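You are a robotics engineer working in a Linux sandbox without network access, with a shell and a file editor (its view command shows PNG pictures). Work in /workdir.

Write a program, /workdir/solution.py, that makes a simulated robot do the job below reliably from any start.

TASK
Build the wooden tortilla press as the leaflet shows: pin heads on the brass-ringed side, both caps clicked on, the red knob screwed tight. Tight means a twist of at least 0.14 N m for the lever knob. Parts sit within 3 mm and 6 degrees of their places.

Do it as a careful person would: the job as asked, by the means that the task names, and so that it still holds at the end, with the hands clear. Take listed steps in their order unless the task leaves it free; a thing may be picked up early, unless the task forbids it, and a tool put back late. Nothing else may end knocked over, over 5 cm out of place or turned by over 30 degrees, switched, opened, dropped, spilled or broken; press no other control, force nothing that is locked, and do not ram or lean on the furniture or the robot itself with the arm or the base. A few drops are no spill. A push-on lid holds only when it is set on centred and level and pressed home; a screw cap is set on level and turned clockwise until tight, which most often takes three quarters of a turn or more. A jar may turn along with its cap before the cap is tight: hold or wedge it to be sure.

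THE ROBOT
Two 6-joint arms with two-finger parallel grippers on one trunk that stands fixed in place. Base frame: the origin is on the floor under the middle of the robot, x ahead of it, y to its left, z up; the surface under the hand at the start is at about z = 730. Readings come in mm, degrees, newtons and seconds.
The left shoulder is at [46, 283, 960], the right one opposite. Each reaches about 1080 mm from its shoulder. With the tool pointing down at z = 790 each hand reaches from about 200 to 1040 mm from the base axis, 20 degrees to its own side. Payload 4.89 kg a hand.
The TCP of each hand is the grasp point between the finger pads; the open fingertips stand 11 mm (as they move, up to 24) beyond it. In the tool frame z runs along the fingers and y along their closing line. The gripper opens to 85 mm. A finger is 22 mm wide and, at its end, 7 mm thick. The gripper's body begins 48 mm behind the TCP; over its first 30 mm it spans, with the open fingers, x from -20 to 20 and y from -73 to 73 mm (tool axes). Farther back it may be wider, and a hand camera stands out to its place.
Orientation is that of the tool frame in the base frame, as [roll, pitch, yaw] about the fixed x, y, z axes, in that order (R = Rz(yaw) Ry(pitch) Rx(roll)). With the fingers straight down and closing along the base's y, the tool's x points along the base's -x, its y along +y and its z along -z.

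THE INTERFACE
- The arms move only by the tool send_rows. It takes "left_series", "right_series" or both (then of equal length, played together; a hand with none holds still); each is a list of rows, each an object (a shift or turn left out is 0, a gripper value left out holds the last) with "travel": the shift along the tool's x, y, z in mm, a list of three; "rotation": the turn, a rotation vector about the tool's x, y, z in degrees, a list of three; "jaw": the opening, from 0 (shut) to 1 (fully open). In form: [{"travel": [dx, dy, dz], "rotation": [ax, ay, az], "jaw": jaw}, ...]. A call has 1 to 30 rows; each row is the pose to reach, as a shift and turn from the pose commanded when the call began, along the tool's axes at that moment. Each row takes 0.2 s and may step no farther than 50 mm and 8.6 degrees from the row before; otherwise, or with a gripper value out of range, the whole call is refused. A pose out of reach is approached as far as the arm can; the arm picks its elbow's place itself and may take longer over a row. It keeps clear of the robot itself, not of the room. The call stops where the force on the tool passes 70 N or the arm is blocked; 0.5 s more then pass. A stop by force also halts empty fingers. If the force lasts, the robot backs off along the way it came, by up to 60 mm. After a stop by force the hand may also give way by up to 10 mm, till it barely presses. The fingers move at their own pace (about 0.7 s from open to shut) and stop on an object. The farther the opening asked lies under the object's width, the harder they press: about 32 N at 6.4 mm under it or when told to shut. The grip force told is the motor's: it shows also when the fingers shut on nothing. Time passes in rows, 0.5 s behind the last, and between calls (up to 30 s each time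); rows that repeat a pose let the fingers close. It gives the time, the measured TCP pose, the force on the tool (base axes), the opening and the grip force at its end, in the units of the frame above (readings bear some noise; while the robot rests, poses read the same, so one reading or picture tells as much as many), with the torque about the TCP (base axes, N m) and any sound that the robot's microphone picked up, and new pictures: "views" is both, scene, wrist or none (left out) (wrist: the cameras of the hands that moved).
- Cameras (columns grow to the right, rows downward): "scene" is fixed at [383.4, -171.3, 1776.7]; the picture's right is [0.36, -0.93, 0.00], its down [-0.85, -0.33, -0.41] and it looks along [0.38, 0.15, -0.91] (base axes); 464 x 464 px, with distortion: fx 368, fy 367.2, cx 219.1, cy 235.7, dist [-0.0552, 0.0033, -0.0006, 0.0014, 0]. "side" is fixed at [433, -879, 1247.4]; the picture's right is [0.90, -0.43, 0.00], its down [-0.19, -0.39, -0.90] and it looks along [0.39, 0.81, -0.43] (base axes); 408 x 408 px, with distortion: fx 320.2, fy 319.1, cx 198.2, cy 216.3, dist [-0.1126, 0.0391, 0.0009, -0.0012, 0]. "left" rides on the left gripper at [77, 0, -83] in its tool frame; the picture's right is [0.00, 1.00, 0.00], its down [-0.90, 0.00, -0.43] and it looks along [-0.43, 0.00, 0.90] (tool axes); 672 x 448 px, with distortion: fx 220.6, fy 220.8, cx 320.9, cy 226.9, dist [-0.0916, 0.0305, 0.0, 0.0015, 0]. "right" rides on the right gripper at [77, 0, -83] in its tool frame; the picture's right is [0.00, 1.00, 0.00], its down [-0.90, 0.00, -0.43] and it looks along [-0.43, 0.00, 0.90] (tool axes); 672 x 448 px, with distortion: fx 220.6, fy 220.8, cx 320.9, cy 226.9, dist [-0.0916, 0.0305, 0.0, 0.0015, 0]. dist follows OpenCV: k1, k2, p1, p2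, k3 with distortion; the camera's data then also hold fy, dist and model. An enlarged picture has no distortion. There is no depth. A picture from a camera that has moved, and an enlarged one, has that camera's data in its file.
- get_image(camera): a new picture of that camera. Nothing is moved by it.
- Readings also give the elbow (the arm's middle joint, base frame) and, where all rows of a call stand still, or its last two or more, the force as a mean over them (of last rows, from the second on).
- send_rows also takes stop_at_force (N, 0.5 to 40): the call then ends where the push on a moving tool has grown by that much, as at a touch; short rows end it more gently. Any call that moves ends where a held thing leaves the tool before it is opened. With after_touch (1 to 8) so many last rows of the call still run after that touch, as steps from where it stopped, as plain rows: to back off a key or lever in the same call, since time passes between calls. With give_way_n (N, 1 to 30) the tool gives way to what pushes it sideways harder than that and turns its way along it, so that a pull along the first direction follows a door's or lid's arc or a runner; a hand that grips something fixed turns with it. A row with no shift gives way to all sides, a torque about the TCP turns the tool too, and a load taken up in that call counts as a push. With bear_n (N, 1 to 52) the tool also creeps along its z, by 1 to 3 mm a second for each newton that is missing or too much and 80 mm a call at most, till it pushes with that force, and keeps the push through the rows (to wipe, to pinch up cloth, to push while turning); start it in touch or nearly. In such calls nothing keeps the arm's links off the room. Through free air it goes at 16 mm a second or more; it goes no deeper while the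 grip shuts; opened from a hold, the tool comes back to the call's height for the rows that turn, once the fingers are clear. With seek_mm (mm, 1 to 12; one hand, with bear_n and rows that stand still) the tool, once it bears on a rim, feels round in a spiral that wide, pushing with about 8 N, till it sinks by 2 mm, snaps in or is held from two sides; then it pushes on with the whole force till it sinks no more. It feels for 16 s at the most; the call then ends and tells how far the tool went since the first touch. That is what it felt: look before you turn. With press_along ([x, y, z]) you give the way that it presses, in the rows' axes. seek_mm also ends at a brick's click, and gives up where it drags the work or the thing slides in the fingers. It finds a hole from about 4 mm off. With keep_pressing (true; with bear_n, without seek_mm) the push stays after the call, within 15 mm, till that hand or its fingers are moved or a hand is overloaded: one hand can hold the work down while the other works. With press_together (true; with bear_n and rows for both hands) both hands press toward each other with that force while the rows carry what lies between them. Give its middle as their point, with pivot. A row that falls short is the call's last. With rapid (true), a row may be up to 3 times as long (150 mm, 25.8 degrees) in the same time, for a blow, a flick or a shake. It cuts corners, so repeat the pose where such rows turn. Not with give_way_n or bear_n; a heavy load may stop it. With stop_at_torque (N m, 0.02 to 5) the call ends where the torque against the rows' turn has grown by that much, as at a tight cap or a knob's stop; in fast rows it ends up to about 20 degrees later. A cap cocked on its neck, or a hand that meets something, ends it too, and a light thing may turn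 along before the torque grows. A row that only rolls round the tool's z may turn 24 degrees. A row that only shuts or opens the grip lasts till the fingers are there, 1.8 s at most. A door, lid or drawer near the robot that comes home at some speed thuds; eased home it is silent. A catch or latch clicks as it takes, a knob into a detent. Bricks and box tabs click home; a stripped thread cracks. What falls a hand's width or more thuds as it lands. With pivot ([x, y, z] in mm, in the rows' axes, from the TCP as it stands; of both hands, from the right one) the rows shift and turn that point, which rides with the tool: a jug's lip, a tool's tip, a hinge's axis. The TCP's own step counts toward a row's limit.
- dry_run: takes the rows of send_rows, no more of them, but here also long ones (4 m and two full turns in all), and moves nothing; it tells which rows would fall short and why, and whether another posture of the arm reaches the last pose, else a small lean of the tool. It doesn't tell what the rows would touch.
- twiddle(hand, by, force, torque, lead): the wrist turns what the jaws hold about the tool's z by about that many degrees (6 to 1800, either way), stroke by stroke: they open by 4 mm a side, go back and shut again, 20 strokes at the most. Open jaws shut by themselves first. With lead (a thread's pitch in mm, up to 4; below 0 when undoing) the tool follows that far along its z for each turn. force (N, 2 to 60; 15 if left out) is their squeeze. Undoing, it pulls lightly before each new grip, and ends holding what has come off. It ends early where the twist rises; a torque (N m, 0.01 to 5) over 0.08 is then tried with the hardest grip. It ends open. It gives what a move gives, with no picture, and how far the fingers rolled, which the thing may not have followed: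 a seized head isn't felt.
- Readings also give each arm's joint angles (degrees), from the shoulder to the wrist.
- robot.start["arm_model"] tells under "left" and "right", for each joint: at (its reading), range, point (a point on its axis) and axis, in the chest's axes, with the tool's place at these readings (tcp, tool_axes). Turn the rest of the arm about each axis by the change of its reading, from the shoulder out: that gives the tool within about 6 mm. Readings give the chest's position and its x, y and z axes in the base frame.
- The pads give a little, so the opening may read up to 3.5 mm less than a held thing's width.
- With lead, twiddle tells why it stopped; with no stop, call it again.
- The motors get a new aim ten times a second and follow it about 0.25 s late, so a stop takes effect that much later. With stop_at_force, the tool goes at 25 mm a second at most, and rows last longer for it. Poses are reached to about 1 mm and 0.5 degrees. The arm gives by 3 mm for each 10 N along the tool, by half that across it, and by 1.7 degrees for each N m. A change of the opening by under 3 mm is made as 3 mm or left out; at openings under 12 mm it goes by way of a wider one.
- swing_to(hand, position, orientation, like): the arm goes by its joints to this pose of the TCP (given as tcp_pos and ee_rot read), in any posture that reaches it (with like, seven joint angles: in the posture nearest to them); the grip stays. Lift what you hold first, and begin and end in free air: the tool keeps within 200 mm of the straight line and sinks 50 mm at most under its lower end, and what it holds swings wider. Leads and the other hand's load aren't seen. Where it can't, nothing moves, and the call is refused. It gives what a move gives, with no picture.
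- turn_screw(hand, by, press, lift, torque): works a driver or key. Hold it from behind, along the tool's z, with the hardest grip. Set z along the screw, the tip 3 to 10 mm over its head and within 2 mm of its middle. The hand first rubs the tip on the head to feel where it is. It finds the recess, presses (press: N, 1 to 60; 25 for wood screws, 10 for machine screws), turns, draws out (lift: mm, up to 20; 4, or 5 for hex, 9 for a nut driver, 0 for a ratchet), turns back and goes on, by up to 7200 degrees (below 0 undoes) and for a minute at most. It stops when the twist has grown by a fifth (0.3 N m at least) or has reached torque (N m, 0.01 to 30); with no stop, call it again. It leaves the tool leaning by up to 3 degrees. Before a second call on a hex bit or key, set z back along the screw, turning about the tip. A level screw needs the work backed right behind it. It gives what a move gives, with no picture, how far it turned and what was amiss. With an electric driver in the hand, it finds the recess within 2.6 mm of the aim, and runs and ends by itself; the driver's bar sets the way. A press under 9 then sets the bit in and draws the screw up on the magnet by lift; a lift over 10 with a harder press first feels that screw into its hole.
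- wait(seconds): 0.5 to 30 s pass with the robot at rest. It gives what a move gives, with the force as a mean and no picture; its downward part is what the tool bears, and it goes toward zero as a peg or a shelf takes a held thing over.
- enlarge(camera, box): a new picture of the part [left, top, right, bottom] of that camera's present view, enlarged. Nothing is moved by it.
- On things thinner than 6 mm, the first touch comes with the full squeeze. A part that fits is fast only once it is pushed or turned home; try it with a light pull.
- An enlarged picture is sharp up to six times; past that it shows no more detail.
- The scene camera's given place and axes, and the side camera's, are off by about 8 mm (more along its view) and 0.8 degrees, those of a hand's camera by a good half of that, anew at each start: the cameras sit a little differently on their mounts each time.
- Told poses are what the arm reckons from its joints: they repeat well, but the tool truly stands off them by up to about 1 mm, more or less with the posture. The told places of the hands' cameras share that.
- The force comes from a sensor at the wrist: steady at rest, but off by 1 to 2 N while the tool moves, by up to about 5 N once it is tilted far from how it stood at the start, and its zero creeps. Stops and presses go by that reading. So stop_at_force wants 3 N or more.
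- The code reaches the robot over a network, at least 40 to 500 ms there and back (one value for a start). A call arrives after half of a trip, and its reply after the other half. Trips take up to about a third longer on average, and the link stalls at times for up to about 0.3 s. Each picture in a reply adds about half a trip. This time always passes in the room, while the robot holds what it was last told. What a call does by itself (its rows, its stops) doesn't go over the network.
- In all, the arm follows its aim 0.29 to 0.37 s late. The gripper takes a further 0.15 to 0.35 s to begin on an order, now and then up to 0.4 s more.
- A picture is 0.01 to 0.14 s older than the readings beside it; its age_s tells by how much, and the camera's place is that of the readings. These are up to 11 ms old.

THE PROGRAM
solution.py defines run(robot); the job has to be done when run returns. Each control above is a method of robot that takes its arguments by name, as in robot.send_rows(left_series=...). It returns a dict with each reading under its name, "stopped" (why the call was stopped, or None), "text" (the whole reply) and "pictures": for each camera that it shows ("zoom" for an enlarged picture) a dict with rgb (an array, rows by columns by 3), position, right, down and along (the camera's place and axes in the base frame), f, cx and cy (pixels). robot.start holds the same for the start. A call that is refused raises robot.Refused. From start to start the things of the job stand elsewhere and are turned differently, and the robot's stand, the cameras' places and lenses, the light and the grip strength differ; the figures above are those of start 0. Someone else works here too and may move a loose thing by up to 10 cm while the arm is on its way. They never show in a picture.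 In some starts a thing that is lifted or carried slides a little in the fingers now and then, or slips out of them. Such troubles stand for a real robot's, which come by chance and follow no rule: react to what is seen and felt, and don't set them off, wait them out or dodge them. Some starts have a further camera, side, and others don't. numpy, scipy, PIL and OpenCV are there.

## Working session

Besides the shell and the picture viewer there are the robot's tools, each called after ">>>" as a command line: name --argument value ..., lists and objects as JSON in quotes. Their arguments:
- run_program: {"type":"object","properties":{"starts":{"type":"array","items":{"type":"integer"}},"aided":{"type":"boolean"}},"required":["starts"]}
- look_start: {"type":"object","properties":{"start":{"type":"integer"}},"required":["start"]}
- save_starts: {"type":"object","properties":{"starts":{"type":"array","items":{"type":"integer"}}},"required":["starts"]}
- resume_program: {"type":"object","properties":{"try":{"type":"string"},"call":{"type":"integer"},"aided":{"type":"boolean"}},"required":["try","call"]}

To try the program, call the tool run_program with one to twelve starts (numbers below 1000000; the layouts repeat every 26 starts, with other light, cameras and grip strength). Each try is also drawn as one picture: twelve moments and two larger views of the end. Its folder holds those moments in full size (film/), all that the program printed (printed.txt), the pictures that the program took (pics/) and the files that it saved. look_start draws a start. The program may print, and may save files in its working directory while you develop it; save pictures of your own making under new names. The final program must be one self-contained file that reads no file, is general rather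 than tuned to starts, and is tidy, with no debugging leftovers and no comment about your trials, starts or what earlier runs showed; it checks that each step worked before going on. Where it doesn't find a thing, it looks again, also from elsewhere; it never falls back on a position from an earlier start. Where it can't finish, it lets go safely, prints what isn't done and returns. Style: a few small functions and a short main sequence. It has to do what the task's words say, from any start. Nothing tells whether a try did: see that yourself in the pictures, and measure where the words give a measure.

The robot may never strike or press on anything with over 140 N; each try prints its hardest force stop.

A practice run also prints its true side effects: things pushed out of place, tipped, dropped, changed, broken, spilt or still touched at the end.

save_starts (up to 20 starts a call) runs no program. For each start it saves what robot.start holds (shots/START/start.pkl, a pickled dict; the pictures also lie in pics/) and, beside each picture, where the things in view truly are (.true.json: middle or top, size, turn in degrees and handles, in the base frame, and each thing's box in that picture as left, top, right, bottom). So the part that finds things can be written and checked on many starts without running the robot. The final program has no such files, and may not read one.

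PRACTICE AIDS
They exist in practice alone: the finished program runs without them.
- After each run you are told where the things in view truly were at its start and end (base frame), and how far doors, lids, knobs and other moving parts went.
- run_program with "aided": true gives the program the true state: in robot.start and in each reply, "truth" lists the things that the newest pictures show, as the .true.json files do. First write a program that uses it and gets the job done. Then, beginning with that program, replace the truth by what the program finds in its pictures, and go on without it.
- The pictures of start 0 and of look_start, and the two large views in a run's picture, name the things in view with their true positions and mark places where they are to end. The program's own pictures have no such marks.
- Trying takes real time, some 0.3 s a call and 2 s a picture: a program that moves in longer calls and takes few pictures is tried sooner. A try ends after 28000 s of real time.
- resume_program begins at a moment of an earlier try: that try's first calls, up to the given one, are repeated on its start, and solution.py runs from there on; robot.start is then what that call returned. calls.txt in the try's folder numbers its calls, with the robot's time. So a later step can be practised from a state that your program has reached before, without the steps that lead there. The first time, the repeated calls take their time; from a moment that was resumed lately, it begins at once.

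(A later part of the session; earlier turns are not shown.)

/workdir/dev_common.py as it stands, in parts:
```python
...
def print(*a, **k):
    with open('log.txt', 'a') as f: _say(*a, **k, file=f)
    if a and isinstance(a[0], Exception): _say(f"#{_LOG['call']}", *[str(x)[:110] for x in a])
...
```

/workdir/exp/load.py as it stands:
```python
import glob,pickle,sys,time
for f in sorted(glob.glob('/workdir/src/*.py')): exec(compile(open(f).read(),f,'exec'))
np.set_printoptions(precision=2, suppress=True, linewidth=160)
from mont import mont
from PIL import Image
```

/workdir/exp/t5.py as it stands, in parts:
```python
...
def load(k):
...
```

```bash
cd /workdir && cat src/40_plan.py src/42_measure.py
```

```text
# ---------------------------------------------------------------- planning

MARGIN = 12.0


class Cell:
    """The robot and what it knows of the table."""

    def __init__(self, robot):
        self.robot, self.parts = robot, kit()
        self.hands = [Hand(robot, side) for side in SIDES]
        self.base = self.parts[0]
        self.clutter, self.edge, self.top = np.zeros((0, 3)), None, None

    def other(self, hand):
        return self.hands[hand is self.hands[0]]

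    def bodies(self, *left_out):
        """The parts whose places are known."""
        return [part for part in self.parts if part.pose is not None and part not in left_out]

    def able(self, part):
        """The hands that can fit a part: pins come from the brass side, caps from the other."""
        brass = self.hands[int(self.base.pose[1, 0] > 0)]
        return [brass] if part.kind is PIN else [self.other(brass)] if part.kind is CAP else self.hands

    def clearance(self, shapes, bodies, limit=MARGIN):
        """How near the posed shapes come to the bodies or to other things on the table."""
        for shape, T in shapes:
            for body in bodies:
                limit = apart(shape, T, body.shape, body.pose, limit)
            near = self.clutter[(abs(self.clutter - at(T, shape.centre)) < shape.radius + limit).all(1)]
            limit = shape.distance(at(inv(T), near), limit)
        return limit


def tool_shapes(T, opening):
    return [(gripper(round(opening)), T), (WRIST, T)]


def lowest(shapes):
    return min(at(T, shape.corners)[:, 2].min() for shape, T in shapes) - TABLE


def hover(part):
    """The way up from a grip to where the camera takes in the part."""
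    return min(40 + part.shape.radius / 2, 105) * Z


def reach_cost(hand, T, way):
    return max(strain(hand.side, shifted(T, shift)) for shift in (0, way, way * (1, 1, 0) + max(way[2], 110) * Z))


def stances(cell, holds, poses, way, bodies, spare=LET_GO):
    """For each hand and grip that work on a part at one of the poses: the cost, and that pose.
    The hand comes and goes along the way."""
    found = {}
    for hand, grip in holds:
        best = np.inf
        for cost, i in sorted((reach_cost(hand, P @ grip.pose, way), i) for i, P in enumerate(poses)):
            if cost >= best:
                break
            T, wide = poses[i] @ grip.pose, grip.width + spare
            if lowest(tool_shapes(T, wide)[:1]) < 1 or lowest([(WRIST, T)]) < 8:
                continue
            room = cell.clearance([s for k in (0, 0.3, 0.6, 1) for s in tool_shapes(shifted(T, k * way), wide)], bodies)
            cost += 0.03 * (MARGIN - room) ** 2 if room > 1 else np.inf
            if cost < best:
                best, found[hand, grip] = cost, (cost + grip.cost / 2, poses[i])
    return found


def picks(cell, part, where, holds):
    return stances(cell, holds, [where @ spin for spin in part.kind.spins], hover(part), cell.bodies(part), SPARE)


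def seat_options(cell, part):
    """The holds that may take a part to its seat, its poses there and the way back from it."""
    holds = list(product(cell.able(part), [grip for grip in part.kind.grips if grip.cost < ROUGH]))
    return holds, [part.home @ spin for spin in part.kind.spins], part.run * part.home[:3, 2]


Plan = namedtuple("Plan", "cost hand grip source goal")


def best_plan(sources, goals):
    """The cheapest hold that works at both ends, or None."""
    return min((Plan(sources[hold][0] + goals[hold][0], *hold, sources[hold][1], goals[hold][1])
                for hold in sources if hold in goals), key=lambda plan: plan.cost, default=None)


def relay_plan(cell, part, goals, keep_free=()):
    """A plan that shifts a part to a free spot from which it can go to its seat."""
    sources = picks(cell, part, part.pose, product(cell.hands, part.kind.grips))
    sources = dict(sorted(sources.items(), key=lambda item: item[1][0])[:12])
    spots = [flat(x, y, yaw) @ rest for x in np.arange(cell.edge + 60, 960, 35) for y in range(-420, 301, 35)
             for yaw in range(0, 360, 360 if len(part.kind.spins) > 2 and part.kind is not PIN else 30)
             for rest in part.kind.rests]
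    plans = []
    for spot in sorted(spots, key=lambda T: gap(T, part.pose)[0]):
        if (at(spot, part.shape.corners)[:, 0].min() > cell.edge + 25
                and cell.clearance([(part.shape, spot)], [*cell.bodies(part), *keep_free], 40) >= 40):
            onward = best_plan(picks(cell, part, spot, goals), goals)
            plan = onward and best_plan(sources, picks(cell, part, spot, sources))
            if plan:
                plans.append(plan._replace(cost=plan.cost + onward.cost + gap(spot, part.pose)[0] / 100))
            if len(plans) > 20:
                break
    if not plans:
        raise Trouble(f"no grip on the {part.name} is in reach")
    return min(plans, key=lambda plan: plan.cost)


def sweep(start, goal):
    """The room that the base needs to slide from one pose to another."""
    return [Body(BASE.shape, T) for T in line(start, goal, 15)] if max(gap(start, goal)) > 1 else []


def in_the_way(cell, bodies):
    return [part for part in cell.parts if part.loose
            and any(apart(part.shape, part.pose, body.shape, body.pose, 22) < 22 for body in bodies)]


def building_cost(cell, limit):
    """How awkward all the fitting is with the base where it stands; it stops counting at the limit."""
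    total = 0.0
    for part in [part for part in cell.parts[::-1] if part.loose]:
        holds, poses, way = seat_options(cell, part)
        total += min(reach_cost(hand, T @ grip.pose, way) + grip.cost / 2 for hand, grip in holds for T in poses)
        if total > limit:
            break
    return total


def building_site(cell):
    """The pose of the base that best trades an easy reach against the work of sliding it there."""
    base, start = cell.base, cell.base.pose
    best = (np.inf, start)
    moves = product(range(-160, 81, 20), range(-120, 121, 30), range(-24, 25, 12))
    for cost, x, y, yaw in sorted((np.hypot(np.hypot(x, y), 2 * yaw) / 40 + bool(x or y or yaw), x, y, yaw)
                                  for x, y, yaw in moves):
        base.pose = shifted(start @ turn(Z, yaw), (x, y, 0))
        ends = at(base.pose, [(0, -125, 0), (0, 137, 0)])[:, 0] - cell.edge
        if cost < best[0] and ends[0] > -20 and ends[1] > 15 and cell.clearance([(base.shape, base.pose)], []) >= MARGIN:
            cost += building_cost(cell, best[0] - cost)
            if cost < best[0]:
                best = min(best, (cost + 2 * len(in_the_way(cell, sweep(start, base.pose))), base.pose),
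                           key=lambda option: option[0])
    base.pose = start
    return best[1]


def route(cell, hand, goal, opening, level):
    """Poses up to a level, across and down to the goal; None if that is too tight or out of reach."""
    def shapes(T):
        return tool_shapes(T, opening) + ([(hand.part.shape, T @ hand.part.offset)] if hand.part else [])

    def raised(T):
        return shifted(T, max(0, level - lowest(shapes(T))) * Z)

    ends = [joints(hand.side, raised(T)) for T in (hand.pose, goal)]
    if ends[0] is None or ends[1] is None:
        return None
    count = int(max(gap(hand.pose, goal)[0] / 25, abs(ends[1] - ends[0]).sum() / 8)) + 1
    across = [raised(reached(hand.side, angles)) for angles in np.linspace(*ends, count + 1)]
    path = [T for A, B in zip([hand.pose] + across, across + [goal]) if max(gap(A, B)) > 0.01 for T in line(A, B, 35)]
    other = cell.other(hand)
    bodies = cell.bodies(hand.part) + [Body(*posed) for posed in tool_shapes(other.pose, other.opening)]
    needed = min(cell.clearance(shapes(T), bodies) for T in (hand.pose, goal)) - 1
    if all(joints(hand.side, T) is not None and cell.clearance(shapes(T), bodies) >= needed for T in path):
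        return path
    return None


def travel(cell, hand, goal, opening=None):
    """Take the hand to a pose by a clear way: a load low over the table, an empty hand above everything."""
    for level in (25, 50, 80, 110, 145, 180, 230) if hand.part else (160, 130, 100, 70, 40, 200, 260):
        path = route(cell, hand, goal, hand.opening if opening is None else opening, level)
        if path is not None:
            stopped = hand.follow(path, opening)
            if stopped:
                raise Trouble(f"the {hand.side} hand was stopped on its way: {stopped}")
            return
    raise Trouble(f"no clear way for the {hand.side} hand")


def park(cell, hand):
    travel(cell, hand, pose((500, 430 * SIDES[hand.side], 1020)) @ tool(180))
# ---------------------------------------------------------------- measuring

def calibrate(cell, hand):
    """Find how the camera sits on the hand, from where it sees the finger pads."""
    for tilt in (30, 10, 45):
        travel(cell, hand, pose((640, 360 * SIDES[hand.side] - 60, 1030)) @ tool(180, tilt))
        sights, hand.mount.pose = [], CAMERA
        for opening in (30, 85):
            hand.jaws(opening)
            view = hand.look(at(hand.pose, list(product((-25, 25), (-58, 58), (-35, 35)))))
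            pads, solids = Shape([pad(s, hand.opening) for s in (-1, 1)]), view.gripper.shape.solids
            sights.append((view, Body(pads, view.tool), [Body(Shape(solids[2:4] + solids[5:]), view.tool)]))
        if adjust(sights, hand.mount, CAMERA, (5, 5, 6, 0.4, 0.4, 0.4)) > 0.75:
            return
    raise Trouble(f"the {hand.side} camera could not be calibrated")


def sight(cell, view, part):
    return view, part, [view.gripper, *cell.bodies(part)]


def fit(cell, view, part, start, mm, degrees):
    """Fit a part that stands on something, from a pose that may be so far off. Gives the support and the pose."""
    part.pose = start
    frame = pose(at(start, part.shape.centre))
    return adjust([sight(cell, view, part)], part, frame, (mm, mm, 0.5, 0.05, 0.05, degrees)), part.pose


def fit_held(cell, view, hand, mm, degrees):
    """Fit the part between the pads, where it may have slid and turned. Gives the support."""
    frame = hand.pose @ pose((0, 0, fingertip(hand.opening) - 11))
    return adjust([sight(cell, view, hand.part)], hand.part, frame, (mm, 0.3, mm, 0.5, degrees, 0.5))


def around(part, margin):
    return at(part.pose, part.shape.corners + margin * np.sign(part.shape.corners - part.shape.centre))


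def stud_support(hand, lever_pose):
    """How well a close look bears out a stud on the lever at this pose."""
    stud, centre = Body(STUD, lever_pose), at(lever_pose, STUD.centre)
    view = hand.look(centre[None])
    return adjust([(view, stud, [view.gripper])], stud, pose(centre), (0.7, 0.7, 0.5, 0.05, 0.05, 0.05))


def measure(cell, hand, part):
    """Look at a part from close by and correct its pose."""
    view, start = hand.look(around(part, 12)), part.pose
    support, T = max((fit(cell, view, part, T, 4, 3) for T in flips(part, start)[:1 if part.carrier else 2]), key=first)
    part.pose = T if support > 0.6 else start
    if support <= 0.6:
        raise Trouble(f"the {part.name} is not where it was")
    if part.kind is LEVER and part.loose:
        part.pose = max(flips(part, T), key=lambda option: stud_support(hand, option))


def inspect(cell, part):
    """Measure a part from above, with the hand that gets there more easily."""
    above = pose(at(part.pose, part.shape.centre) + (-60, 0, 160)) @ tool(180, 10)
    hand = min(cell.hands, key=lambda hand: strain(hand.side, above))
    park(cell, cell.other(hand))
    travel(cell, hand, above, 85)
    measure(cell, hand, part)


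def aim(cell, hand, seat):
    """Bring the held part by eye before its seat."""
    part, host = hand.part, hand.part.host
    for _ in range(4):
        size = 30 if part.kind in (PIN, CAP) else 80
        region = at(host.pose @ seat, list(product((-size, size), (-size, size), (0,))))
        view = hand.look(np.vstack([region, around(part, 0)]))
        fit_held(cell, view, hand, 0.5, 0.3)
        if fit(cell, view, host, host.pose, 1.2, 0.5)[0] < 0.55:
            raise Trouble(f"the {host.name} is not where it was")
        wanted = host.pose @ seat @ pose((0, 0, part.run))
        distance, angle = gap(part.pose, wanted)
        hand.bring(wanted)
        if distance < 1.5 and angle < 1:
            return
    raise Trouble(f"the {part.name} could not be lined up")
```

```bash
cd /workdir && cat src/45_find.py src/70_job.py
```

```text
# ---------------------------------------------------------------- finding

STEP = 2.5
GRID = np.stack(np.meshgrid(np.arange(520, 1250, STEP), np.arange(-720, 560, STEP), indexing="ij"), 2)
GREEN, BROWN, YELLOW, RED, BLACK, STEEL, SEEN = range(7)
LOOKS = {BASE: (BROWN, 28, 72), LID: (BROWN, 22, 72), LEVER: (YELLOW, 15, 90), BLOCK: (YELLOW, 9, 36),
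         KNOB: (RED, 22, 1), CAP: (BLACK, 11, 1), PIN: (STEEL, 6, 72)}


def overhead(view, image, height=0.0):
    """What an image of the view holds for each cell of the table, at a height over it."""
    points = np.c_[GRID.reshape(-1, 2), np.full(GRID.size // 2, TABLE + height)]
    return sample(image, view.pixels(points).reshape(GRID.shape), cv2.BORDER_CONSTANT)


def silhouette(view, bodies, grow):
    mask = np.zeros(PICTURE[::-1], np.uint8)
    for body in bodies:
        for solid in body.shape.solids:
            pixels = view.pixels(at(body.pose, solid.corners)).clip(-9999, 9999).round().astype(np.int32)
            cv2.fillConvexPoly(mask, cv2.convexHull(pixels), 1)
    return cv2.dilate(mask, np.ones((2 * grow + 1,) * 2, np.uint8)) > 0


def colours(view):
    """For each pixel, which of the colours it has. The table's green sets the white balance."""
    seen = ~silhouette(view, [view.gripper], 6)
    middle = (abs(GRID[..., 0] - 830) < 150) & (abs(GRID[..., 1] + 100) < 480)
    middle &= overhead(view, seen.astype(np.float32)) > 0.99
    rgb = cv2.GaussianBlur(view.picture["rgb"].astype(np.float32), (0, 0), 0.6) + 1
    tints = overhead(view, rgb / rgb[..., 1:2])[middle]
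    rgb *= (0.76, 1, 0.89) / np.median(tints[tints[:, 0] <= np.median(tints[:, 0])], axis=0)
    hue, rich, _ = cv2.split(cv2.cvtColor(rgb, cv2.COLOR_RGB2HSV))
    hue = (hue + 60) % 360 - 60
    change = np.log((rgb + 10) / (cv2.medianBlur(rgb.clip(0, 255).astype(np.uint8), 41) + 10.0))
    lighter, redder = change.mean(2), change[..., 0] - change[..., 1]
    odd = (np.maximum(lighter, 0) / 0.12 + redder / 0.09 - 0.6).clip(0, 1) * (rich < 0.2)
    dark = ((-0.18 - lighter) / 0.2).clip(0, 1) * (rich < 0.25) * (redder / 0.06).clip(0, 1)
    maps = [(abs(hue - 150) < 45) * (rich > 0.06) * (1 - odd), (abs(hue - 17) < 14) * (rich > 0.25),
            (abs(hue - 61) < 30) * (rich > 0.14), (abs(hue + 4) < 15) * (rich > 0.4), dark, odd, seen]
    return (np.dstack(maps) * seen[..., None]).astype(np.float32)


def footprint(shape, T, grow=0):
    """The cells that a shape covers, around the place under its middle."""
    half = int(shape.radius / STEP) + 7
    mask = np.zeros((2 * half + 1,) * 2, np.uint8)
    for solid in shape.solids:
        cells = at(T, solid.corners)[:, 1::-1] - at(T, shape.centre)[1::-1]
        cv2.fillConvexPoly(mask, cv2.convexHull(((cells / STEP + half) * 16).astype(np.int32)), 1, shift=4)
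    return cv2.dilate(mask, np.ones((2 * grow + 1,) * 2, np.uint8)).astype(np.float32)


def candidates(cell, part, maps):
    """Places where a patch of the part's colour and form lies on the table: (score, pose), best first."""
    colour, height, turns = LOOKS[part.kind]
    total = sum(overhead(view, image * ~silhouette(view, cell.bodies(part), 3)[..., None], height)
                for view, image in maps)
    own, green, seen = total[..., colour] * cell.top, total[..., GREEN], total[..., SEEN]
    small = colour in (RED, BLACK, STEEL)
    inside = np.minimum(1.3 * own / (seen + 0.3), 0.9) if small else (own - green) / (own + green + 0.1)
    outside = (3 * green - 2 * seen if small else green - 2 * own) / (seen + 0.3)
    poses, scores = [flat(0, 0, 360 * k / turns) @ rest for rest in part.kind.rests for k in range(turns)], []
    for T in poses:
        body, ring = footprint(part.shape, T), footprint(part.shape, T, 5) - footprint(part.shape, T, 2)
        scores.append(cv2.filter2D(inside, -1, body / body.sum()) + cv2.filter2D(outside, -1, 0.4 * ring / ring.sum()))
    best, which, found = np.max(scores, 0) * cell.top, np.argmax(scores, 0), []
    for _ in range(3):
        spot = np.unravel_index(best.argmax(), best.shape)
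        T = poses[which[spot]]
        found.append((best[spot], shifted(T, np.r_[GRID[spot] - at(T, part.shape.centre)[:2], 0])))
        best[np.linalg.norm(GRID - GRID[spot], axis=2) < 0.5 * part.shape.radius + 10] = 0
    return found


def chart_table(cell, maps):
    """Find the table's top and its near edge."""
    green = sum(overhead(view, image[..., GREEN]) for view, image in maps) > 0.5
    green = cv2.morphologyEx(green.astype(np.uint8), cv2.MORPH_OPEN, np.ones((3, 3), np.uint8)) > 0
    rows = np.flatnonzero(green.sum(1) * STEP > 450)
    if not len(rows):
        raise Trouble("the table is not in sight")
    columns = np.flatnonzero(green[rows[0]:rows[0] + 120].sum(0) * STEP > 80)
    cell.edge, cell.top = GRID[rows[0], 0, 0], np.zeros(green.shape, bool)
    cell.top[rows[0] + 1:, columns[0] + 8:columns[-1] - 7] = True


def chart_clutter(cell, maps):
    """Put walls of points around what is neither table nor part: low around small things, else high."""
    total = sum(overhead(view, image * ~silhouette(view, cell.bodies(), 6)[..., None]) for view, image in maps)
    strange = cell.top & (total[..., GREEN] < 0.5) & (total[..., SEEN] > 0.9)
    strange = cv2.morphologyEx(strange.astype(np.uint8), cv2.MORPH_OPEN, np.ones((2, 2), np.uint8))
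    strange = cv2.morphologyEx(strange, cv2.MORPH_CLOSE, np.ones((13, 13), np.uint8))
    walls = [np.zeros((0, 3))]
    for contour in cv2.findContours(strange, cv2.RETR_EXTERNAL, cv2.CHAIN_APPROX_NONE)[0]:
        area, rim = cv2.contourArea(contour) * STEP ** 2, GRID[contour[::3, 0, 1], contour[::3, 0, 0]]
        if area > 500 and rim[:, 0].max() > cell.edge + 50:
            walls += [np.c_[rim, np.full(len(rim), TABLE + z)] for z in range(4, 300 if area > 3000 else 30, 12)]
    cell.clutter = np.vstack(walls)


def flips(part, T):
    """A pose of the part and, where that looks much the same, the pose end for end."""
    middle = pose(at(T, part.shape.centre))
    return [T, middle @ turn(Z, 180) @ inv(middle) @ T] if part.kind in (BASE, LEVER, PIN) else [T]


def locate(cell, part, maps):
    """Set the pose of a part that has none to what best suits the views, if anything does."""
    best = (1.3, None)
    for score, T in candidates(cell, part, maps):
        for start in flips(part, T)[:1 if part.kind is PIN else 2] if score + 1 > best[0] else []:
            part.pose = start
            shown = [(view.probe(*sight(cell, view, part)[1:], 1), view) for view, _ in maps]
            shown = sorted(((probe.weights.sum(), view) for probe, view in shown if probe), key=lambda item: -item[0])
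            fits = [fit(cell, view, part, start, 4, 3) for _, view in shown[:2]] or [(0, None)]
            best = max(best, (score + np.mean([support for support, _ in fits]), max(fits, key=first)[1]), key=first)
    part.pose = best[1]


def survey(cell, wanted):
    """Look over the table and find the wanted parts; look again from elsewhere for those that are missing."""
    maps = []
    for x, azimuth in ((720, 180), (780, 140), (760, 220)):
        for hand, ys in zip(cell.hands, ((200, -40), (-260, -480))):
            for y in ys if hand.part is None else ():
                travel(cell, hand, pose((x, y, 1050)) @ tool(azimuth, -10), 85)
                view = hand.look(np.array(list(product((x - 100, x + 330), (y - 230, y + 230), (TABLE,)))))
                maps.append((view, colours(view)))
            park(cell, hand)
        chart_table(cell, maps)
        for part in wanted:
            part.pose = None
        for part in sorted(wanted, key=lambda part: list(LOOKS).index(part.kind)):
            locate(cell, part, maps)
        if all(part.pose is not None for part in wanted):
            return maps
    raise Trouble("not found: " + ", ".join(part.name for part in wanted if part.pose is None))
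# ---------------------------------------------------------------- handling

SEARCH = [(0, 0)] + [(r * np.cos(a), r * np.sin(a)) for r in (1.3, 2.6) for a in np.radians((0, 180, 90, 270))]


def take(cell, plan, part):
    """Grip a part after a second look. Tells whether it did: the part may lie otherwise than planned."""
    hand, grip = plan.hand, plan.grip
    park(cell, cell.other(hand))
    part.pose = plan.source
    travel(cell, hand, shifted(part.pose @ grip.pose, hover(part)), grip.width + SPARE)
    measure(cell, hand, part)
    if max(gap(plan.source, part.pose)) > 15:
        return False
    goal = part.pose @ grip.pose
    hand.move(shifted(goal, hover(part)))
    if hand.move(goal, 5, stop_at_force=8):
        raise Trouble(f"something is in the way at the {part.name}")
    hand.jaws(0)
    if abs(hand.opening - grip.width) > 4:
        raise Trouble(f"the fingers missed the {part.name}")
    hand.part, part.carrier, part.offset = part, hand, inv(grip.pose)
    return True


def release(hand, way, carrier=None):
    """Leave the held part to its new carrier, and draw back along the way."""
    hand.part.ride(carrier)
    hand.part = None
    hand.jaws(hand.opening + LET_GO)
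    hand.move(shifted(hand.pose, way))


def set_down(cell, hand, spot):
    part = hand.part
    travel(cell, hand, shifted(spot, 20 * Z) @ inv(part.offset))
    hand.bring(shifted(spot, -0.5 * Z), 2.5, stop_at_force=6)
    part.pose = spot
    release(hand, hover(part))


def shift(cell, part, plan):
    if take(cell, plan, part):
        set_down(cell, plan.hand, plan.goal)


def fetch(cell, part):
    """Bring a part before its seat. Gives the hand and the seat, turned as that hand holds it."""
    goals = stances(cell, *seat_options(cell, part), cell.bodies(part))
    for _ in range(4):
        plan = best_plan(picks(cell, part, part.pose, goals), goals)
        if plan is None:
            shift(cell, part, relay_plan(cell, part, goals))
        elif take(cell, plan, part):
            travel(cell, plan.hand, plan.goal @ pose((0, 0, part.run)) @ plan.grip.pose)
            return plan.hand, inv(part.host.pose) @ plan.goal
    raise Trouble(f"the {part.name} could not be fetched")


def push_in(hand, goal, force, beyond):
    """Push the held part to a pose; where it is blocked, try again a little to each side."""
    for x, y in SEARCH:
        short = (inv(goal) @ hand.part.pose)[2, 3]
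        hand.bring(goal @ pose((x, y, short)))
        hand.bring(goal @ pose((x, y, -beyond)), 2, stop_at_force=force)
        short = (inv(goal) @ hand.part.pose)[2, 3]
        if short < 2:
            return
        hand.bring(goal @ pose((x, y, short + 3)))
    raise Trouble(f"the {hand.part.name} does not go in")


def slide_base(cell):
    """Slide the base to where the hands can do all the fitting, after clearing its way."""
    base, start, site = cell.base, cell.base.pose, building_site(cell)
    room = sweep(start, site)
    for part in in_the_way(cell, room):
        base.pose = site
        goals = stances(cell, *seat_options(cell, part), [])
        base.pose = start
        shift(cell, part, relay_plan(cell, part, goals, room))
    holds = list(product(cell.hands, BASE.grips))
    plan = room and best_plan(picks(cell, base, start, holds), picks(cell, base, site, holds))
    if plan and take(cell, plan, base):
        plan.hand.bring(site, 8, stop_at_force=20)
        release(plan.hand, hover(base))


def take_stock(cell):
    """Find the base and the loose parts, and get the base ready."""
    chart_clutter(cell, survey(cell, [part for part in cell.parts if part.carrier is None]))
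    slide_base(cell)
    inspect(cell, cell.base)


# ---------------------------------------------------------------- the leaflet's steps

def lay_on(cell, part):
    hand, seat = fetch(cell, part)
    aim(cell, hand, seat)
    push_in(hand, part.host.pose @ seat, 14, 7)
    part.pose = part.host.pose @ seat
    release(hand, hover(part), part.host)
    measure(cell, hand, part)
    if gap(part.host.pose @ seat, part.pose)[0] > 3:
        part.ride(None)
        raise Trouble(f"the {part.name} does not sit right")


def push_pin(cell, pin):
    hand, seat = fetch(cell, pin)
    aim(cell, hand, seat)
    goal = cell.base.pose @ seat
    push_in(hand, goal, 5, 1.5)
    pin.pose = goal
    release(hand, 40 * goal[:3, 2], cell.base)


def back_pin(cell, hand, pin):
    """Set the shut fingertips against the head of a pin."""
    grip = min((pin.home @ spin @ PIN.grips[0].pose for spin in PIN.spins), key=lambda T: strain(hand.side, T))
    outward, corners = pin.home[:3, 2], (pad(1, 0).corners * (1, 0, 1)) @ grip[:3, :3].T
    touch = pose(at(pin.home, (0, 0, 16)) - corners[(corners @ outward).argmin()], grip[:3, :3])
    travel(cell, hand, shifted(touch, 15 * outward), 0)
    hand.move(shifted(touch, -2 * outward), 1, stop_at_force=3)


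def click_cap(cell, cap):
    hand, seat = fetch(cell, cap)
    aim(cell, hand, seat)
    goal, helper = cell.base.pose @ seat, cell.other(hand)
    back_pin(cell, helper, cell.parts[cell.parts.index(cap) - 1])
    push_in(hand, goal @ pose((0, 0, 2)), 6, 1)
    steps = np.linspace(0.8, 20, 25)[:, None] * goal[:3, 2]
    reply = cell.robot.send_rows(**hand.rows([shifted(hand.pose, -step) for step in steps]),
                                 **helper.rows([shifted(helper.pose, step) for step in steps]), stop_at_force=30)
    hand.read(reply), helper.read(reply)
    helper.move(shifted(helper.pose, -20 * goal[:3, 2]))
    if "snap" not in reply["text"]:
        raise Trouble(f"the {cap.name} did not click on")
    cap.pose = goal
    release(hand, 40 * goal[:3, 2], cell.base)
    measure(cell, hand, cell.base)


def screw_knob(cell, knob):
    hand, seat = fetch(cell, knob)
    aim(cell, hand, seat)
    goal = knob.host.pose @ seat
    _save(cell, 'knob aimed')
    hand.bring(goal, 1, stop_at_force=5)
    for _ in range(4):
        print('short', (inv(goal) @ knob.pose)[:3, 3])
        hand.read(cell.robot.twiddle(hand=hand.side, by=720, force=15, torque=0.2, lead=1.0))
        hand.look(around(knob, 20))
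    release(hand, hover(knob), knob.host)


STEPS = {LID: lay_on, BLOCK: lay_on, LEVER: lay_on, PIN: push_pin, CAP: click_cap, KNOB: screw_knob}


def let_go(cell):
    """Free both hands and take them clear of the work."""
    for hand in cell.hands:
        if hand.part:
            hand.part.ride(None)
            hand.part = None
        hand.jaws(hand.opening + SPARE)
        hand.move(shifted(hand.pose, 60 * Z))
        park(cell, hand)


def run(robot):
    cell = Cell(robot)
    for hand in cell.hands:
        calibrate(cell, hand)
    for _ in range(4):
        try:
            take_stock(cell)
            for part in cell.parts:
                if part.loose:
                    STEPS[part.kind](cell, part)
            break
        except Trouble as trouble:
            print(trouble)
            let_go(cell)
    let_go(cell)
```

```bash
cd /workdir && cat dev_common.py exp/m3.py exp/m1.py exp/t2.py exp/fake.py; ls runs shots; ls runs/017_start3 | head -30
```

```text
# ================================================================ development hooks
import time as _time, sys as _sys
np.set_printoptions(precision=2, suppress=True, linewidth=200)
_LOG = dict(n=0, call=0)
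_say = print
def print(*a, **k):
    with open('log.txt', 'a') as f: _say(*a, **k, file=f)
    if a and isinstance(a[0], Exception): _say(f"#{_LOG['call']}", *[str(x)[:110] for x in a])
_adjust = adjust
def _name(b): return getattr(b, 'name', 'body')
def _overlay(view, items, name):
    im = np.ascontiguousarray(view.picture['rgb'][..., ::-1]).copy()
    for b, others, colour in items:
        eye = at(inv(b.pose), view.camera[:3, 3])
        scale = view.picture['f'] / max(np.linalg.norm(b.shape.centre - eye), .8 * b.shape.radius)
        p, _, _, l = b.shape.outline(eye, 5 / scale)
        seen = view.shows(at(b.pose, l), [b, *others])
        for u, v in view.pixels(at(b.pose, p[seen])).round().astype(int): im[v, u] = colour; im[v, u + 1] = colour
    cv2.imwrite(name, im)
def adjust(sights, mover, frame, tolerances):
    before = mover.pose
    s = _adjust(sights, mover, frame, tolerances)
    if len(sights) == 1 and _LOG.get('on', True):
        v, b, o = sights[0]
        if not hasattr(v, 'tag'):
            _LOG['n'] += 1; v.tag = f"o{_LOG['n']:03d}"; v.items = {}
        v.items[b] = (b, o, [(0, 0, 255), (255, 255, 0), (0, 255, 255)][len(v.items) % 3] if b not in v.items else v.items[b][2])
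        _overlay(v, v.items.values(), v.tag + '.png')
        print(f"   fit {v.tag} f{v.picture['f']:.0f} {_name(b)} sup {s:.2f}", twist(inv(before) @ mover.pose))
    return s
class _Spy:
    def __init__(s, robot): s.robot = robot
    def __getattr__(s, k):
        f = getattr(s.robot, k)
        if k == 'start': return dict(f, pictures=_LOG.get('pictures') or f['pictures'])
        if k == 'Refused': return f
        def g(**kw):
            r = f(**kw); _LOG['call'] += 1; _LOG['last'] = r
            if k in ('enlarge', 'get_image', 'wait'): return r
            opts = {a: b for a, b in kw.items() if not a.endswith('_series')}
            sides = [a[:-7] for a in kw if a.endswith('_series')] or [kw.get('hand', 'left')]
            extra = [l for l in r['text'].split('\n') if not l.startswith(('left', 'right', 'chest', 'time_s', 'truth')) and 'joints allow' not in l and l.strip()]
            if opts or extra or r['stopped']:
                print(f" #{_LOG['call']} {k} {opts}", *[f"{d[0]} p{np.array(r[d+'_tcp_pos'])} F{np.array(r[d+'_force'])} T{np.array(r[d+'_torque'])} w{r[d+'_grip_width']}" for d in sides], ' / '.join(extra).replace('the force on the tool changed by as much as was asked; the commanded pose now lies on the row\'s line, as far along as the tool got','touch')[:400])
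            return r
        return g
def _trace(name):
    f = globals()[name]
    def g(*a, **k):
        print(f">> #{_LOG['call']} {name}", *[_name(x) if isinstance(x, (Body, Part)) else x.side if isinstance(x, Hand) else f"[{x.hand.side} cost {x.cost:.1f} grip {x.grip.cost:.1f} to {x.goal[:3,3]}]" if isinstance(x, Plan) else '' for x in a])
        return f(*a, **k)
    globals()[name] = g
def truth_pose(t):
    k = {'press base': BASE, 'press lid': LID, 'pressure block': BLOCK, 'press lever': LEVER, 'hinge pin': PIN, 'lever knob': KNOB, 'pin cap': CAP}.get(t['name'])
    if k is None: return None, None
    T = flat(*t['centre'][:2], t['yaw'] + 90 * (k is PIN)) @ k.rests[0]
    return k, shifted(T, (t['centre'] - at(T, k.shape.centre)) * (1, 1, 0))

import pickle as _pickle
def _save(cell, tag):
    ref = lambda c: None if c is None else ('h', c.side) if isinstance(c, Hand) else ('p', c.name)
    _pickle.dump(dict(parts=[(ref(p.carrier), p.offset) for p in cell.parts], mounts=[h.mount.pose for h in cell.hands], call=_LOG['call'], n=_LOG['n'],
        table=(cell.edge, cell.top, cell.clutter), pictures={k: dict(v, rgb=None) for k, v in cell.robot.start['pictures'].items()}), open(f'state{_LOG["call"]}.pkl', 'wb'))
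    print(f'== checkpoint {tag} call {_LOG["call"]}')
def _load(robot, f):
    d = _pickle.load(open(f, 'rb')); _LOG.update(pictures=d['pictures'], call=d['call'], n=d['n'])
    cell = Cell(robot); cell.edge, cell.top, cell.clutter = d['table']
    for h, m in zip(cell.hands, d['mounts']): h.mount.pose = m
    for p, (c, o) in zip(cell.parts, d['parts']):
        p.carrier = None if c is None else next(x for x in cell.hands if x.side == c[1]) if c[0] == 'h' else next(x for x in cell.parts if x.name == c[1])
        p.offset = o
        if c and c[0] == 'h': p.carrier.part = p
    return cell
def _truth(*names):
    r = _LOG['last']
    print('   truth:', *[f"{t['name']} {t.get('centre')} y{t.get('yaw')};" for t in r.get('truth', []) if any(n in t['name'] for n in names)])
for _n in ('take','shift','aim','release','slide_base','take_stock','let_go','back_pin','inspect'): _trace(_n)
_survey=survey
def survey(*a):
    _LOG['on']=False
    try: return _survey(*a)
    finally: _LOG['on']=True
def _step(f):
    def g(cell,part):
        _save(cell,'before '+part.name); f(cell,part)
    return g
for _k in STEPS: STEPS[_k]=_step(STEPS[_k])
_look=Hand.look
def _lk(self,points=None):
    v=_look(self,points); p=self.part
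    if p is not None and 'truth' in _LOG['last']:
        c=at(p.pose,p.shape.centre); T=[t for t in _LOG['last']['truth'] if truth_pose(t)[0] is p.kind]
        if T:
            t=min(T,key=lambda t:np.linalg.norm(c-t['centre'])); print('   held',p.name,'true-believed',(t['centre']-c).round(1))
    return v
Hand.look=_lk
_run=run
def run(robot): _run(_Spy(robot))
def run(robot):
    robot=_Spy(robot); cell=_load(robot,'/workdir/runs/016_start3/state196.pkl')
    base,lid,pin,cap,block,lever,pin2,cap2,knob=cell.parts
    hand=knob.carrier
    seat=min((knob.seat@s for s in KNOB.spins),key=lambda S:gap(lever.pose@S,knob.pose)[1])
    knob.offset=inv(KNOB.grips[0].pose)
    def roll(by,**k):
        n=int(abs(by)/20)+1
        return hand.follow([hand.pose@turn(Z,by*i/n) for i in range(1,n+1)],**k)
    def rep(): print('short',(inv(lever.pose@seat)@knob.pose)[:3,3],'roll',joints(hand.side,hand.pose)[5],_LOG['last']['right_joint angles'][-1],[l for l in _LOG['last']['text'].split('\n') if 'allow' in l])
    hand.bring(lever.pose@seat@pose((0,0,30))); rep()
    v=hand.look(at(lever.pose,(0,132,30))+np.array(list(product((-25,25),repeat=3))))
    fit(cell,v,lever,lever.pose,1.2,.5)
    hand.bring(lever.pose@seat@pose((0,0,16)))
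    j=joints(hand.side,hand.pose)[5]; j2=joints(hand.side,hand.pose@turn(Z,10))[5]
    roll((-160*np.sign(j2-j)-j)*np.sign(j2-j)); rep()
    _save(cell,'rolled')
    hand.move(shifted(hand.pose,-16*Z),1,stop_at_force=5); rep()
    for k in range(4):
        roll(80,bear_n=6); hand.read(_LOG['last']); rep()
    _save(cell,'turned')
    hand.move(shifted(hand.pose,3*Z),.5,stop_at_force=3); rep()
    for k in range(4):
        r=robot.twiddle(hand=hand.side,by=720,force=15,torque=0.2,lead=1.0); hand.read(r); rep()
        hand.look(around(knob,20)); _truth('knob','base','lever')
import pickle,sys,time,os,io,contextlib
exec(open('/workdir/exp/load.py').read()); exec(open('/workdir/dev_common.py').read()); exec(open('/workdir/exp/fake.py').read())
from lay import layout
print=_say
def adjust(*a): return 1.
def flips(part,T): return [T]
def chart_clutter(*a): pass
_take=take
def take(cell,plan,part):
    R.expect=lambda d:plan.grip.width if plan.hand.side==d else 0; log.append(f"{part.name}:{plan.hand.side[0]}{plan.cost:.0f}"); r=_take(cell,plan,part); R.expect=lambda d:0; return r
def survey(cell,wanted):
    if cell.edge: raise SystemError('resurvey')
    cell.edge=EDGE[k]
    for t in layout(k):
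        kd,T=truth_pose(t)
        p=next((p for p in cell.parts if p.kind is kd and p.pose is None),None)
        if p and not any(q.kind is kd and q.pose is not None and gap(q.pose,T)[0]<15 for q in cell.parts): p.pose=T
_bs=building_site
def building_site(cell):
    T=_bs(cell); log.append(f"site {cell.base.pose[:2,3].round()}->{T[:2,3].round()} {gap(T,cell.base.pose)[1]:.0f}deg"); return T
EDGE={k:610 for k in range(26)}
for k in map(int,sys.argv[1:]):
    R=Fake(pickle.load(open(f'shots/{k}/start.pkl','rb'))); log=[]; t0=time.time()
    try: run(R)
    except Exception as e: log.append(repr(e))
    print(k,*log,f'sim {R.t:.0f}s cpu {time.time()-t0:.0f}s',flush=True)
class Fake:
    class Refused(Exception): pass
    def __init__(s,start,truth=None):
        s.start=dict(start,truth=truth); s.T={d:pose(start[d+'_tcp_pos'],Rotation.from_euler('xyz',start[d+'_ee_rot'],degrees=True).as_matrix()) for d in SIDES}
        s.w={d:85. for d in SIDES}; s.t=0; s.pics=0; s.expect=lambda d:0
    def reply(s,**k):
        r=dict(stopped=None,text='snap',**k)
        for d in SIDES:
            r[d+'_tcp_pos']=s.T[d][:3,3].tolist(); r[d+'_ee_rot']=Rotation.from_matrix(s.T[d][:3,:3]).as_euler('xyz',degrees=True).tolist(); r[d+'_grip_width']=s.w[d]; r[d+'_force']=[0,0,0]; r[d+'_torque']=[0,0,0]
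        return r
    def send_rows(s,**k):
        for d in SIDES:
            rows=k.get(d+'_series')
            if not rows: continue
            assert len(rows)<=30
            T0=P=s.T[d]
            for r in rows:
                T=T0@nudge(np.r_[r['travel'],r['rotation']]); a,b=gap(P,T); assert a<=50 and b<=8.6,(a,b); P=T
                q=joints(d,T); assert q is not None and abs(q[5])<175,(d,T,q)
                if 'jaw' in r: s.w[d]=r['jaw']*85 if r['jaw']>0 else s.expect(d)
            s.T[d]=T; n=len(rows)
        s.t+=n*.2+.5
        return s.reply()
    def pic(s,d):
        s.pics+=1; C=s.T[d]@CAMERA
        return dict(rgb=np.zeros((448,672,3),np.uint8),position=C[:3,3],right=C[:3,0],down=C[:3,1],along=C[:3,2],f=400,cx=336,cy=224)
    def enlarge(s,camera,box): return s.reply(pictures={'zoom':s.pic(camera)})
    def get_image(s,camera): return s.reply(pictures={camera:s.pic(camera)})
    def twiddle(s,**k): return s.reply()
    def wait(s,**k): return s.reply()
runs:
001_start0
003_start0
004_start0
006_start0
006_start1
006_start2
006_start33
006_start37
006_start38
006_start4
006_start5
006_start6
006_start9
007_start0
008_start10
008_start11
008_start26
008_start27
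008_start28
008_start29
008_start30
008_start31
008_start32
008_start35
008_start7
008_start8
009_start0
010_start0
011_start0
012_start0
013_start0
014_start0
015_start0
016_start0
016_start1
016_start2
016_start3
017_start3

shots:
0
1
10
11
12
2
26
27
28
29
3
30
31
32
33
34
35
36
37
38
4
5
52
53
54
55
56
57
58
6
7
8
9
calls.txt
film
film.png
log.txt
o036.png
pics
printed.txt
solution.py
state201.pkl
state206.pkl
```

View /workdir/runs/017_start3/film.png

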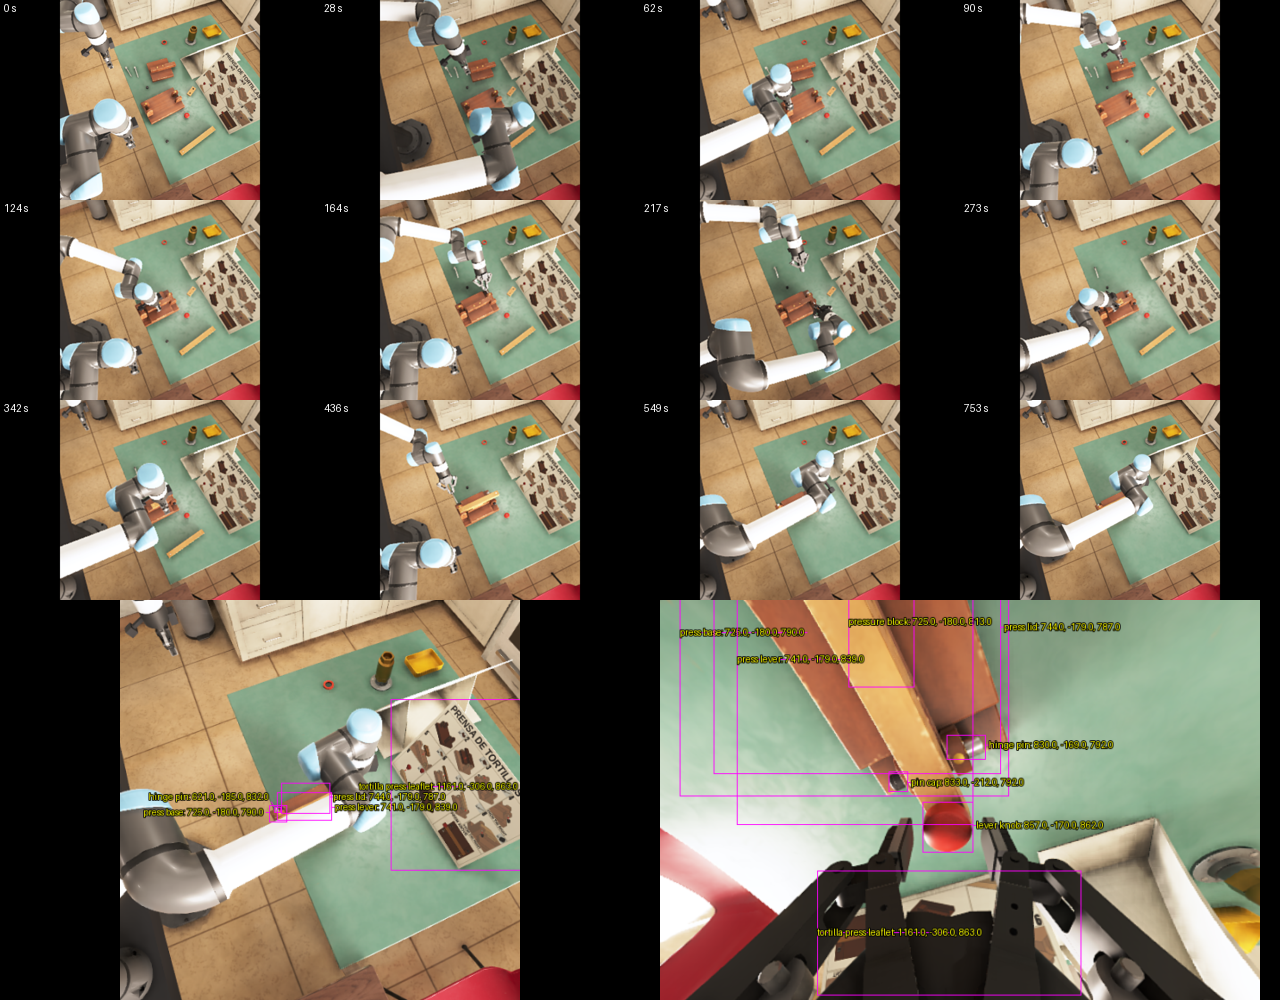

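```bash
cd /workdir && cat runs/017_start3/log.txt | cut -c1-420; cat runs/017_start3/printed.txt | tail -30; cat exp/lay.py; python -c "
import json;print(json.dumps(json.load(open('shots/0/pics/000_scene.true.json')))[:2500])"
```

```text
short [-0. -0. 30.] roll -101.36131037207481 -101.1 ["right joints allow a turn about the tool's z of: [270.0, -70.0]"]
   fit o036 f839 lever sup 1.00 [-0.16  0.02  0.15  0.   -0.    0.08]
short [ 0.  0. 16.] roll -160.0 -159.8 ["right joints allow a turn about the tool's z of: [330.0, -10.0]"]
== checkpoint rolled call 201
 #202 send_rows {'stop_at_force': 5} r p[ 857.9 -170.2  885.4] F[-0.4  0.3  1.9] T[-0.02 -0.08  0.01] w33.7 stopped in row 17 (right hand): touch
short [-0.63  1.03  3.16] roll -160.21108606204552 -160.2 ["right joints allow a turn about the tool's z of: [330.0, -10.0]"]
 #203 send_rows {'bear_n': 6} r p[ 857.6 -170.7  884.5] F[-2.7 -1.3  6.7] T[-0.12  0.1   0.03] w33.7 
short [-0.15  0.34  2.26] roll -79.96777250092357 -80.0 ["right joints allow a turn about the tool's z of: [250.0, -90.0]"]
 #204 send_rows {'bear_n': 6} r p[ 857.  -170.4  884.5] F[-3.8  0.2  6.6] T[-0.05  0.12  0.03] w33.7 
short [-0.77 -0.05  2.26] roll 0.08563817621972897 0.1 ["right joints allow a turn about the tool's z of: [170.0, -170.0]"]
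 #205 send_rows {'bear_n': 6} r p[ 857.5 -170.7  884.7] F[1.5 0.5 7.3] T[-0.06  0.4   0.01] w33.7 
short [-0.17  0.13  2.46] roll 80.05141105031103 80.0 ["right joints allow a turn about the tool's z of: [90.0, -250.0]"]
 #206 send_rows {'bear_n': 6} r p[ 858.3 -170.3  884.1] F[ 0.2 -0.8  4.7] T[0.07 0.05 0.03] w33.7 
short [-0.5   1.27  1.86] roll 160.14295395050507 160.2 ["right joints allow a turn about the tool's z of: [10.0, -330.0]"]
== checkpoint turned call 206
 #207 send_rows {'stop_at_force': 3} r p[ 858.1 -170.   884.4] F[-0.2 -0.5  1.4] T[ 0.09 -0.05 -0.02] w33.7 
short [-0.8   1.25  2.16] roll 160.08307945135945 160.1 ["right joints allow a turn about the tool's z of: [10.0, -330.0]"]
 #208 twiddle {'hand': 'right', 'by': 720, 'force': 15, 'torque': 0.2, 'lead': 1.0} r p[ 857.1 -169.4  882.9] F[-0.9 -0.1  0.8] T[ 0.05 -0.12 -0.01] w50.0 fingers rolled: 720.0 / strokes: 6
short [-1.22  0.71  0.66] roll -19.46589229508958 -19.5 []
   truth: press base [725.0, -180.0, 790.0] y-86.0; press lever [742.0, -178.0, 839.0] y-86.0; lever knob [857.0, -170.0, 865.0] y166.0;
 #211 twiddle {'hand': 'right', 'by': 720, 'force': 15, 'torque': 0.2, 'lead': 1.0} r p[ 856.6 -169.7  887. ] F[-0.6 -0.1  0.3] T[ 0.01 -0.08  0.  ] w49.6 fingers rolled: 720.0 / strokes: 6
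short [-1.    0.33  4.76] roll -18.552053588413568 -18.6 []
   truth: press base [725.0, -180.0, 790.0] y-86.0; press lever [741.0, -179.0, 839.0] y-86.0; lever knob [857.0, -170.0, 863.0] y167.0;
 #214 twiddle {'hand': 'right', 'by': 720, 'force': 15, 'torque': 0.2, 'lead': 1.0} r p[ 856.8 -169.7  888. ] F[-0.7  0.1  0.8] T[-0.01 -0.08 -0.01] w49.2 fingers rolled: 374.0 / strokes: 5 / stopped: the twist at the wrist rose to the torque asked for
short [-1.15  0.62  5.76] roll 23.43624660748306 23.4 []
   truth: press base [725.0, -180.0, 790.0] y-86.0; press lever [741.0, -179.0, 839.0] y-86.0; lever knob [857.0, -170.0, 862.0] y137.0;
 #217 twiddle {'hand': 'right', 'by': 720, 'force': 15, 'torque': 0.2, 'lead': 1.0} r p[ 856.9 -169.9  888.3] F[-0.6  0.   0.8] T[ 0.02 -0.08  0.01] w48.1 fingers rolled: 1.0 / strokes: 2 / stopped: the twist at the wrist rose to the torque asked for
short [-0.94  0.65  6.06] roll 28.213740863259478 28.2 []
   truth: press base [725.0, -180.0, 790.0] y-86.0; press lever [741.0, -179.0, 839.0] y-86.0; lever knob [857.0, -170.0, 862.0] y131.0;
import json,glob,numpy as np
def layout(k):
    out={}
    for f in glob.glob(f'/workdir/shots/*/pics/*.true.json'):
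        s=int(f.split('/')[3])
        if s%26!=k: continue
        j=json.load(open(f)); j=j if isinstance(j,list) else j.get('things',j)
        for t in j:
            if 'centre' in t: out[(t['name'],round(t['centre'][0]/8),round(t['centre'][1]/8))]=t
    return list(out.values())
if __name__=='__main__':
    for k in range(13):
        L=layout(k); print(k,'; '.join(f"{t['name'].split()[-1]} {t['centre'][0]:.0f},{t['centre'][1]:.0f},{t['yaw']:.0f} r{np.hypot(t['centre'][0]-60,abs(t['centre'][1])-420):.0f}" for t in sorted(L,key=lambda t:t['name']) if t['name'] in('press base','press lid','pressure block','press lever','hinge pin','lever knob','pin cap')))
{"time_s": 0.0, "things": [{"name": "press base", "centre": [831.0, -42.0, 790.0], "size": [160.0, 250.0, 121.0], "yaw": -94.0, "tilt": 0, "foot_top_z": [730.0, 851.0], "box": [191, 194, 271, 285]}, {"name": "press lid", "centre": [900.0, 192.0, 759.0], "size": [160.0, 198.0, 59.0], "yaw": 139.0, "tilt": 0, "foot_top_z": [730.0, 789.0], "box": [139, 165, 203, 223]}, {"name": "pressure block", "centre": [863.0, -262.0, 737.0], "size": [30.0, 72.0, 14.0], "yaw": 148.0, "tilt": 0, "foot_top_z": [730.0, 744.0], "box": [291, 243, 314, 267]}, {"name": "press lever", "centre": [873.0, -376.0, 749.0], "size": [30.0, 268.0, 38.0], "yaw": -82.0, "tilt": 0, "foot_top_z": [730.0, 768.0], "box": [329, 223, 350, 308]}, {"name": "hinge pin", "centre": [662.0, 221.0, 737.0], "size": [18.0, 18.0, 91.0], "yaw": 7.0, "tilt": 94, "foot_top_z": [723.0, 751.0], "box": [119, 249, 146, 266]}, {"name": "hinge pin", "centre": [709.0, 185.0, 737.0], "size": [18.0, 18.0, 91.0], "yaw": 14.0, "tilt": 94, "foot_top_z": [723.0, 751.0], "box": [136, 241, 164, 255]}, {"name": "lever knob", "centre": [789.0, -217.0, 745.0], "size": [34.0, 34.0, 31.0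], "yaw": -44.0, "tilt": 0, "foot_top_z": [730.0, 761.0], "box": [276, 263, 288, 276]}, {"name": "pin cap", "centre": [743.0, 105.0, 738.0], "size": [18.0, 18.0, 17.0], "yaw": 86.0, "tilt": 0, "foot_top_z": [730.0, 747.0], "box": [175, 245, 181, 252]}, {"name": "pin cap", "centre": [713.0, -165.0, 738.0], "size": [18.0, 18.0, 17.0], "yaw": 142.0, "tilt": 0, "foot_top_z": [730.0, 747.0], "box": [254, 284, 260, 291]}]}
```

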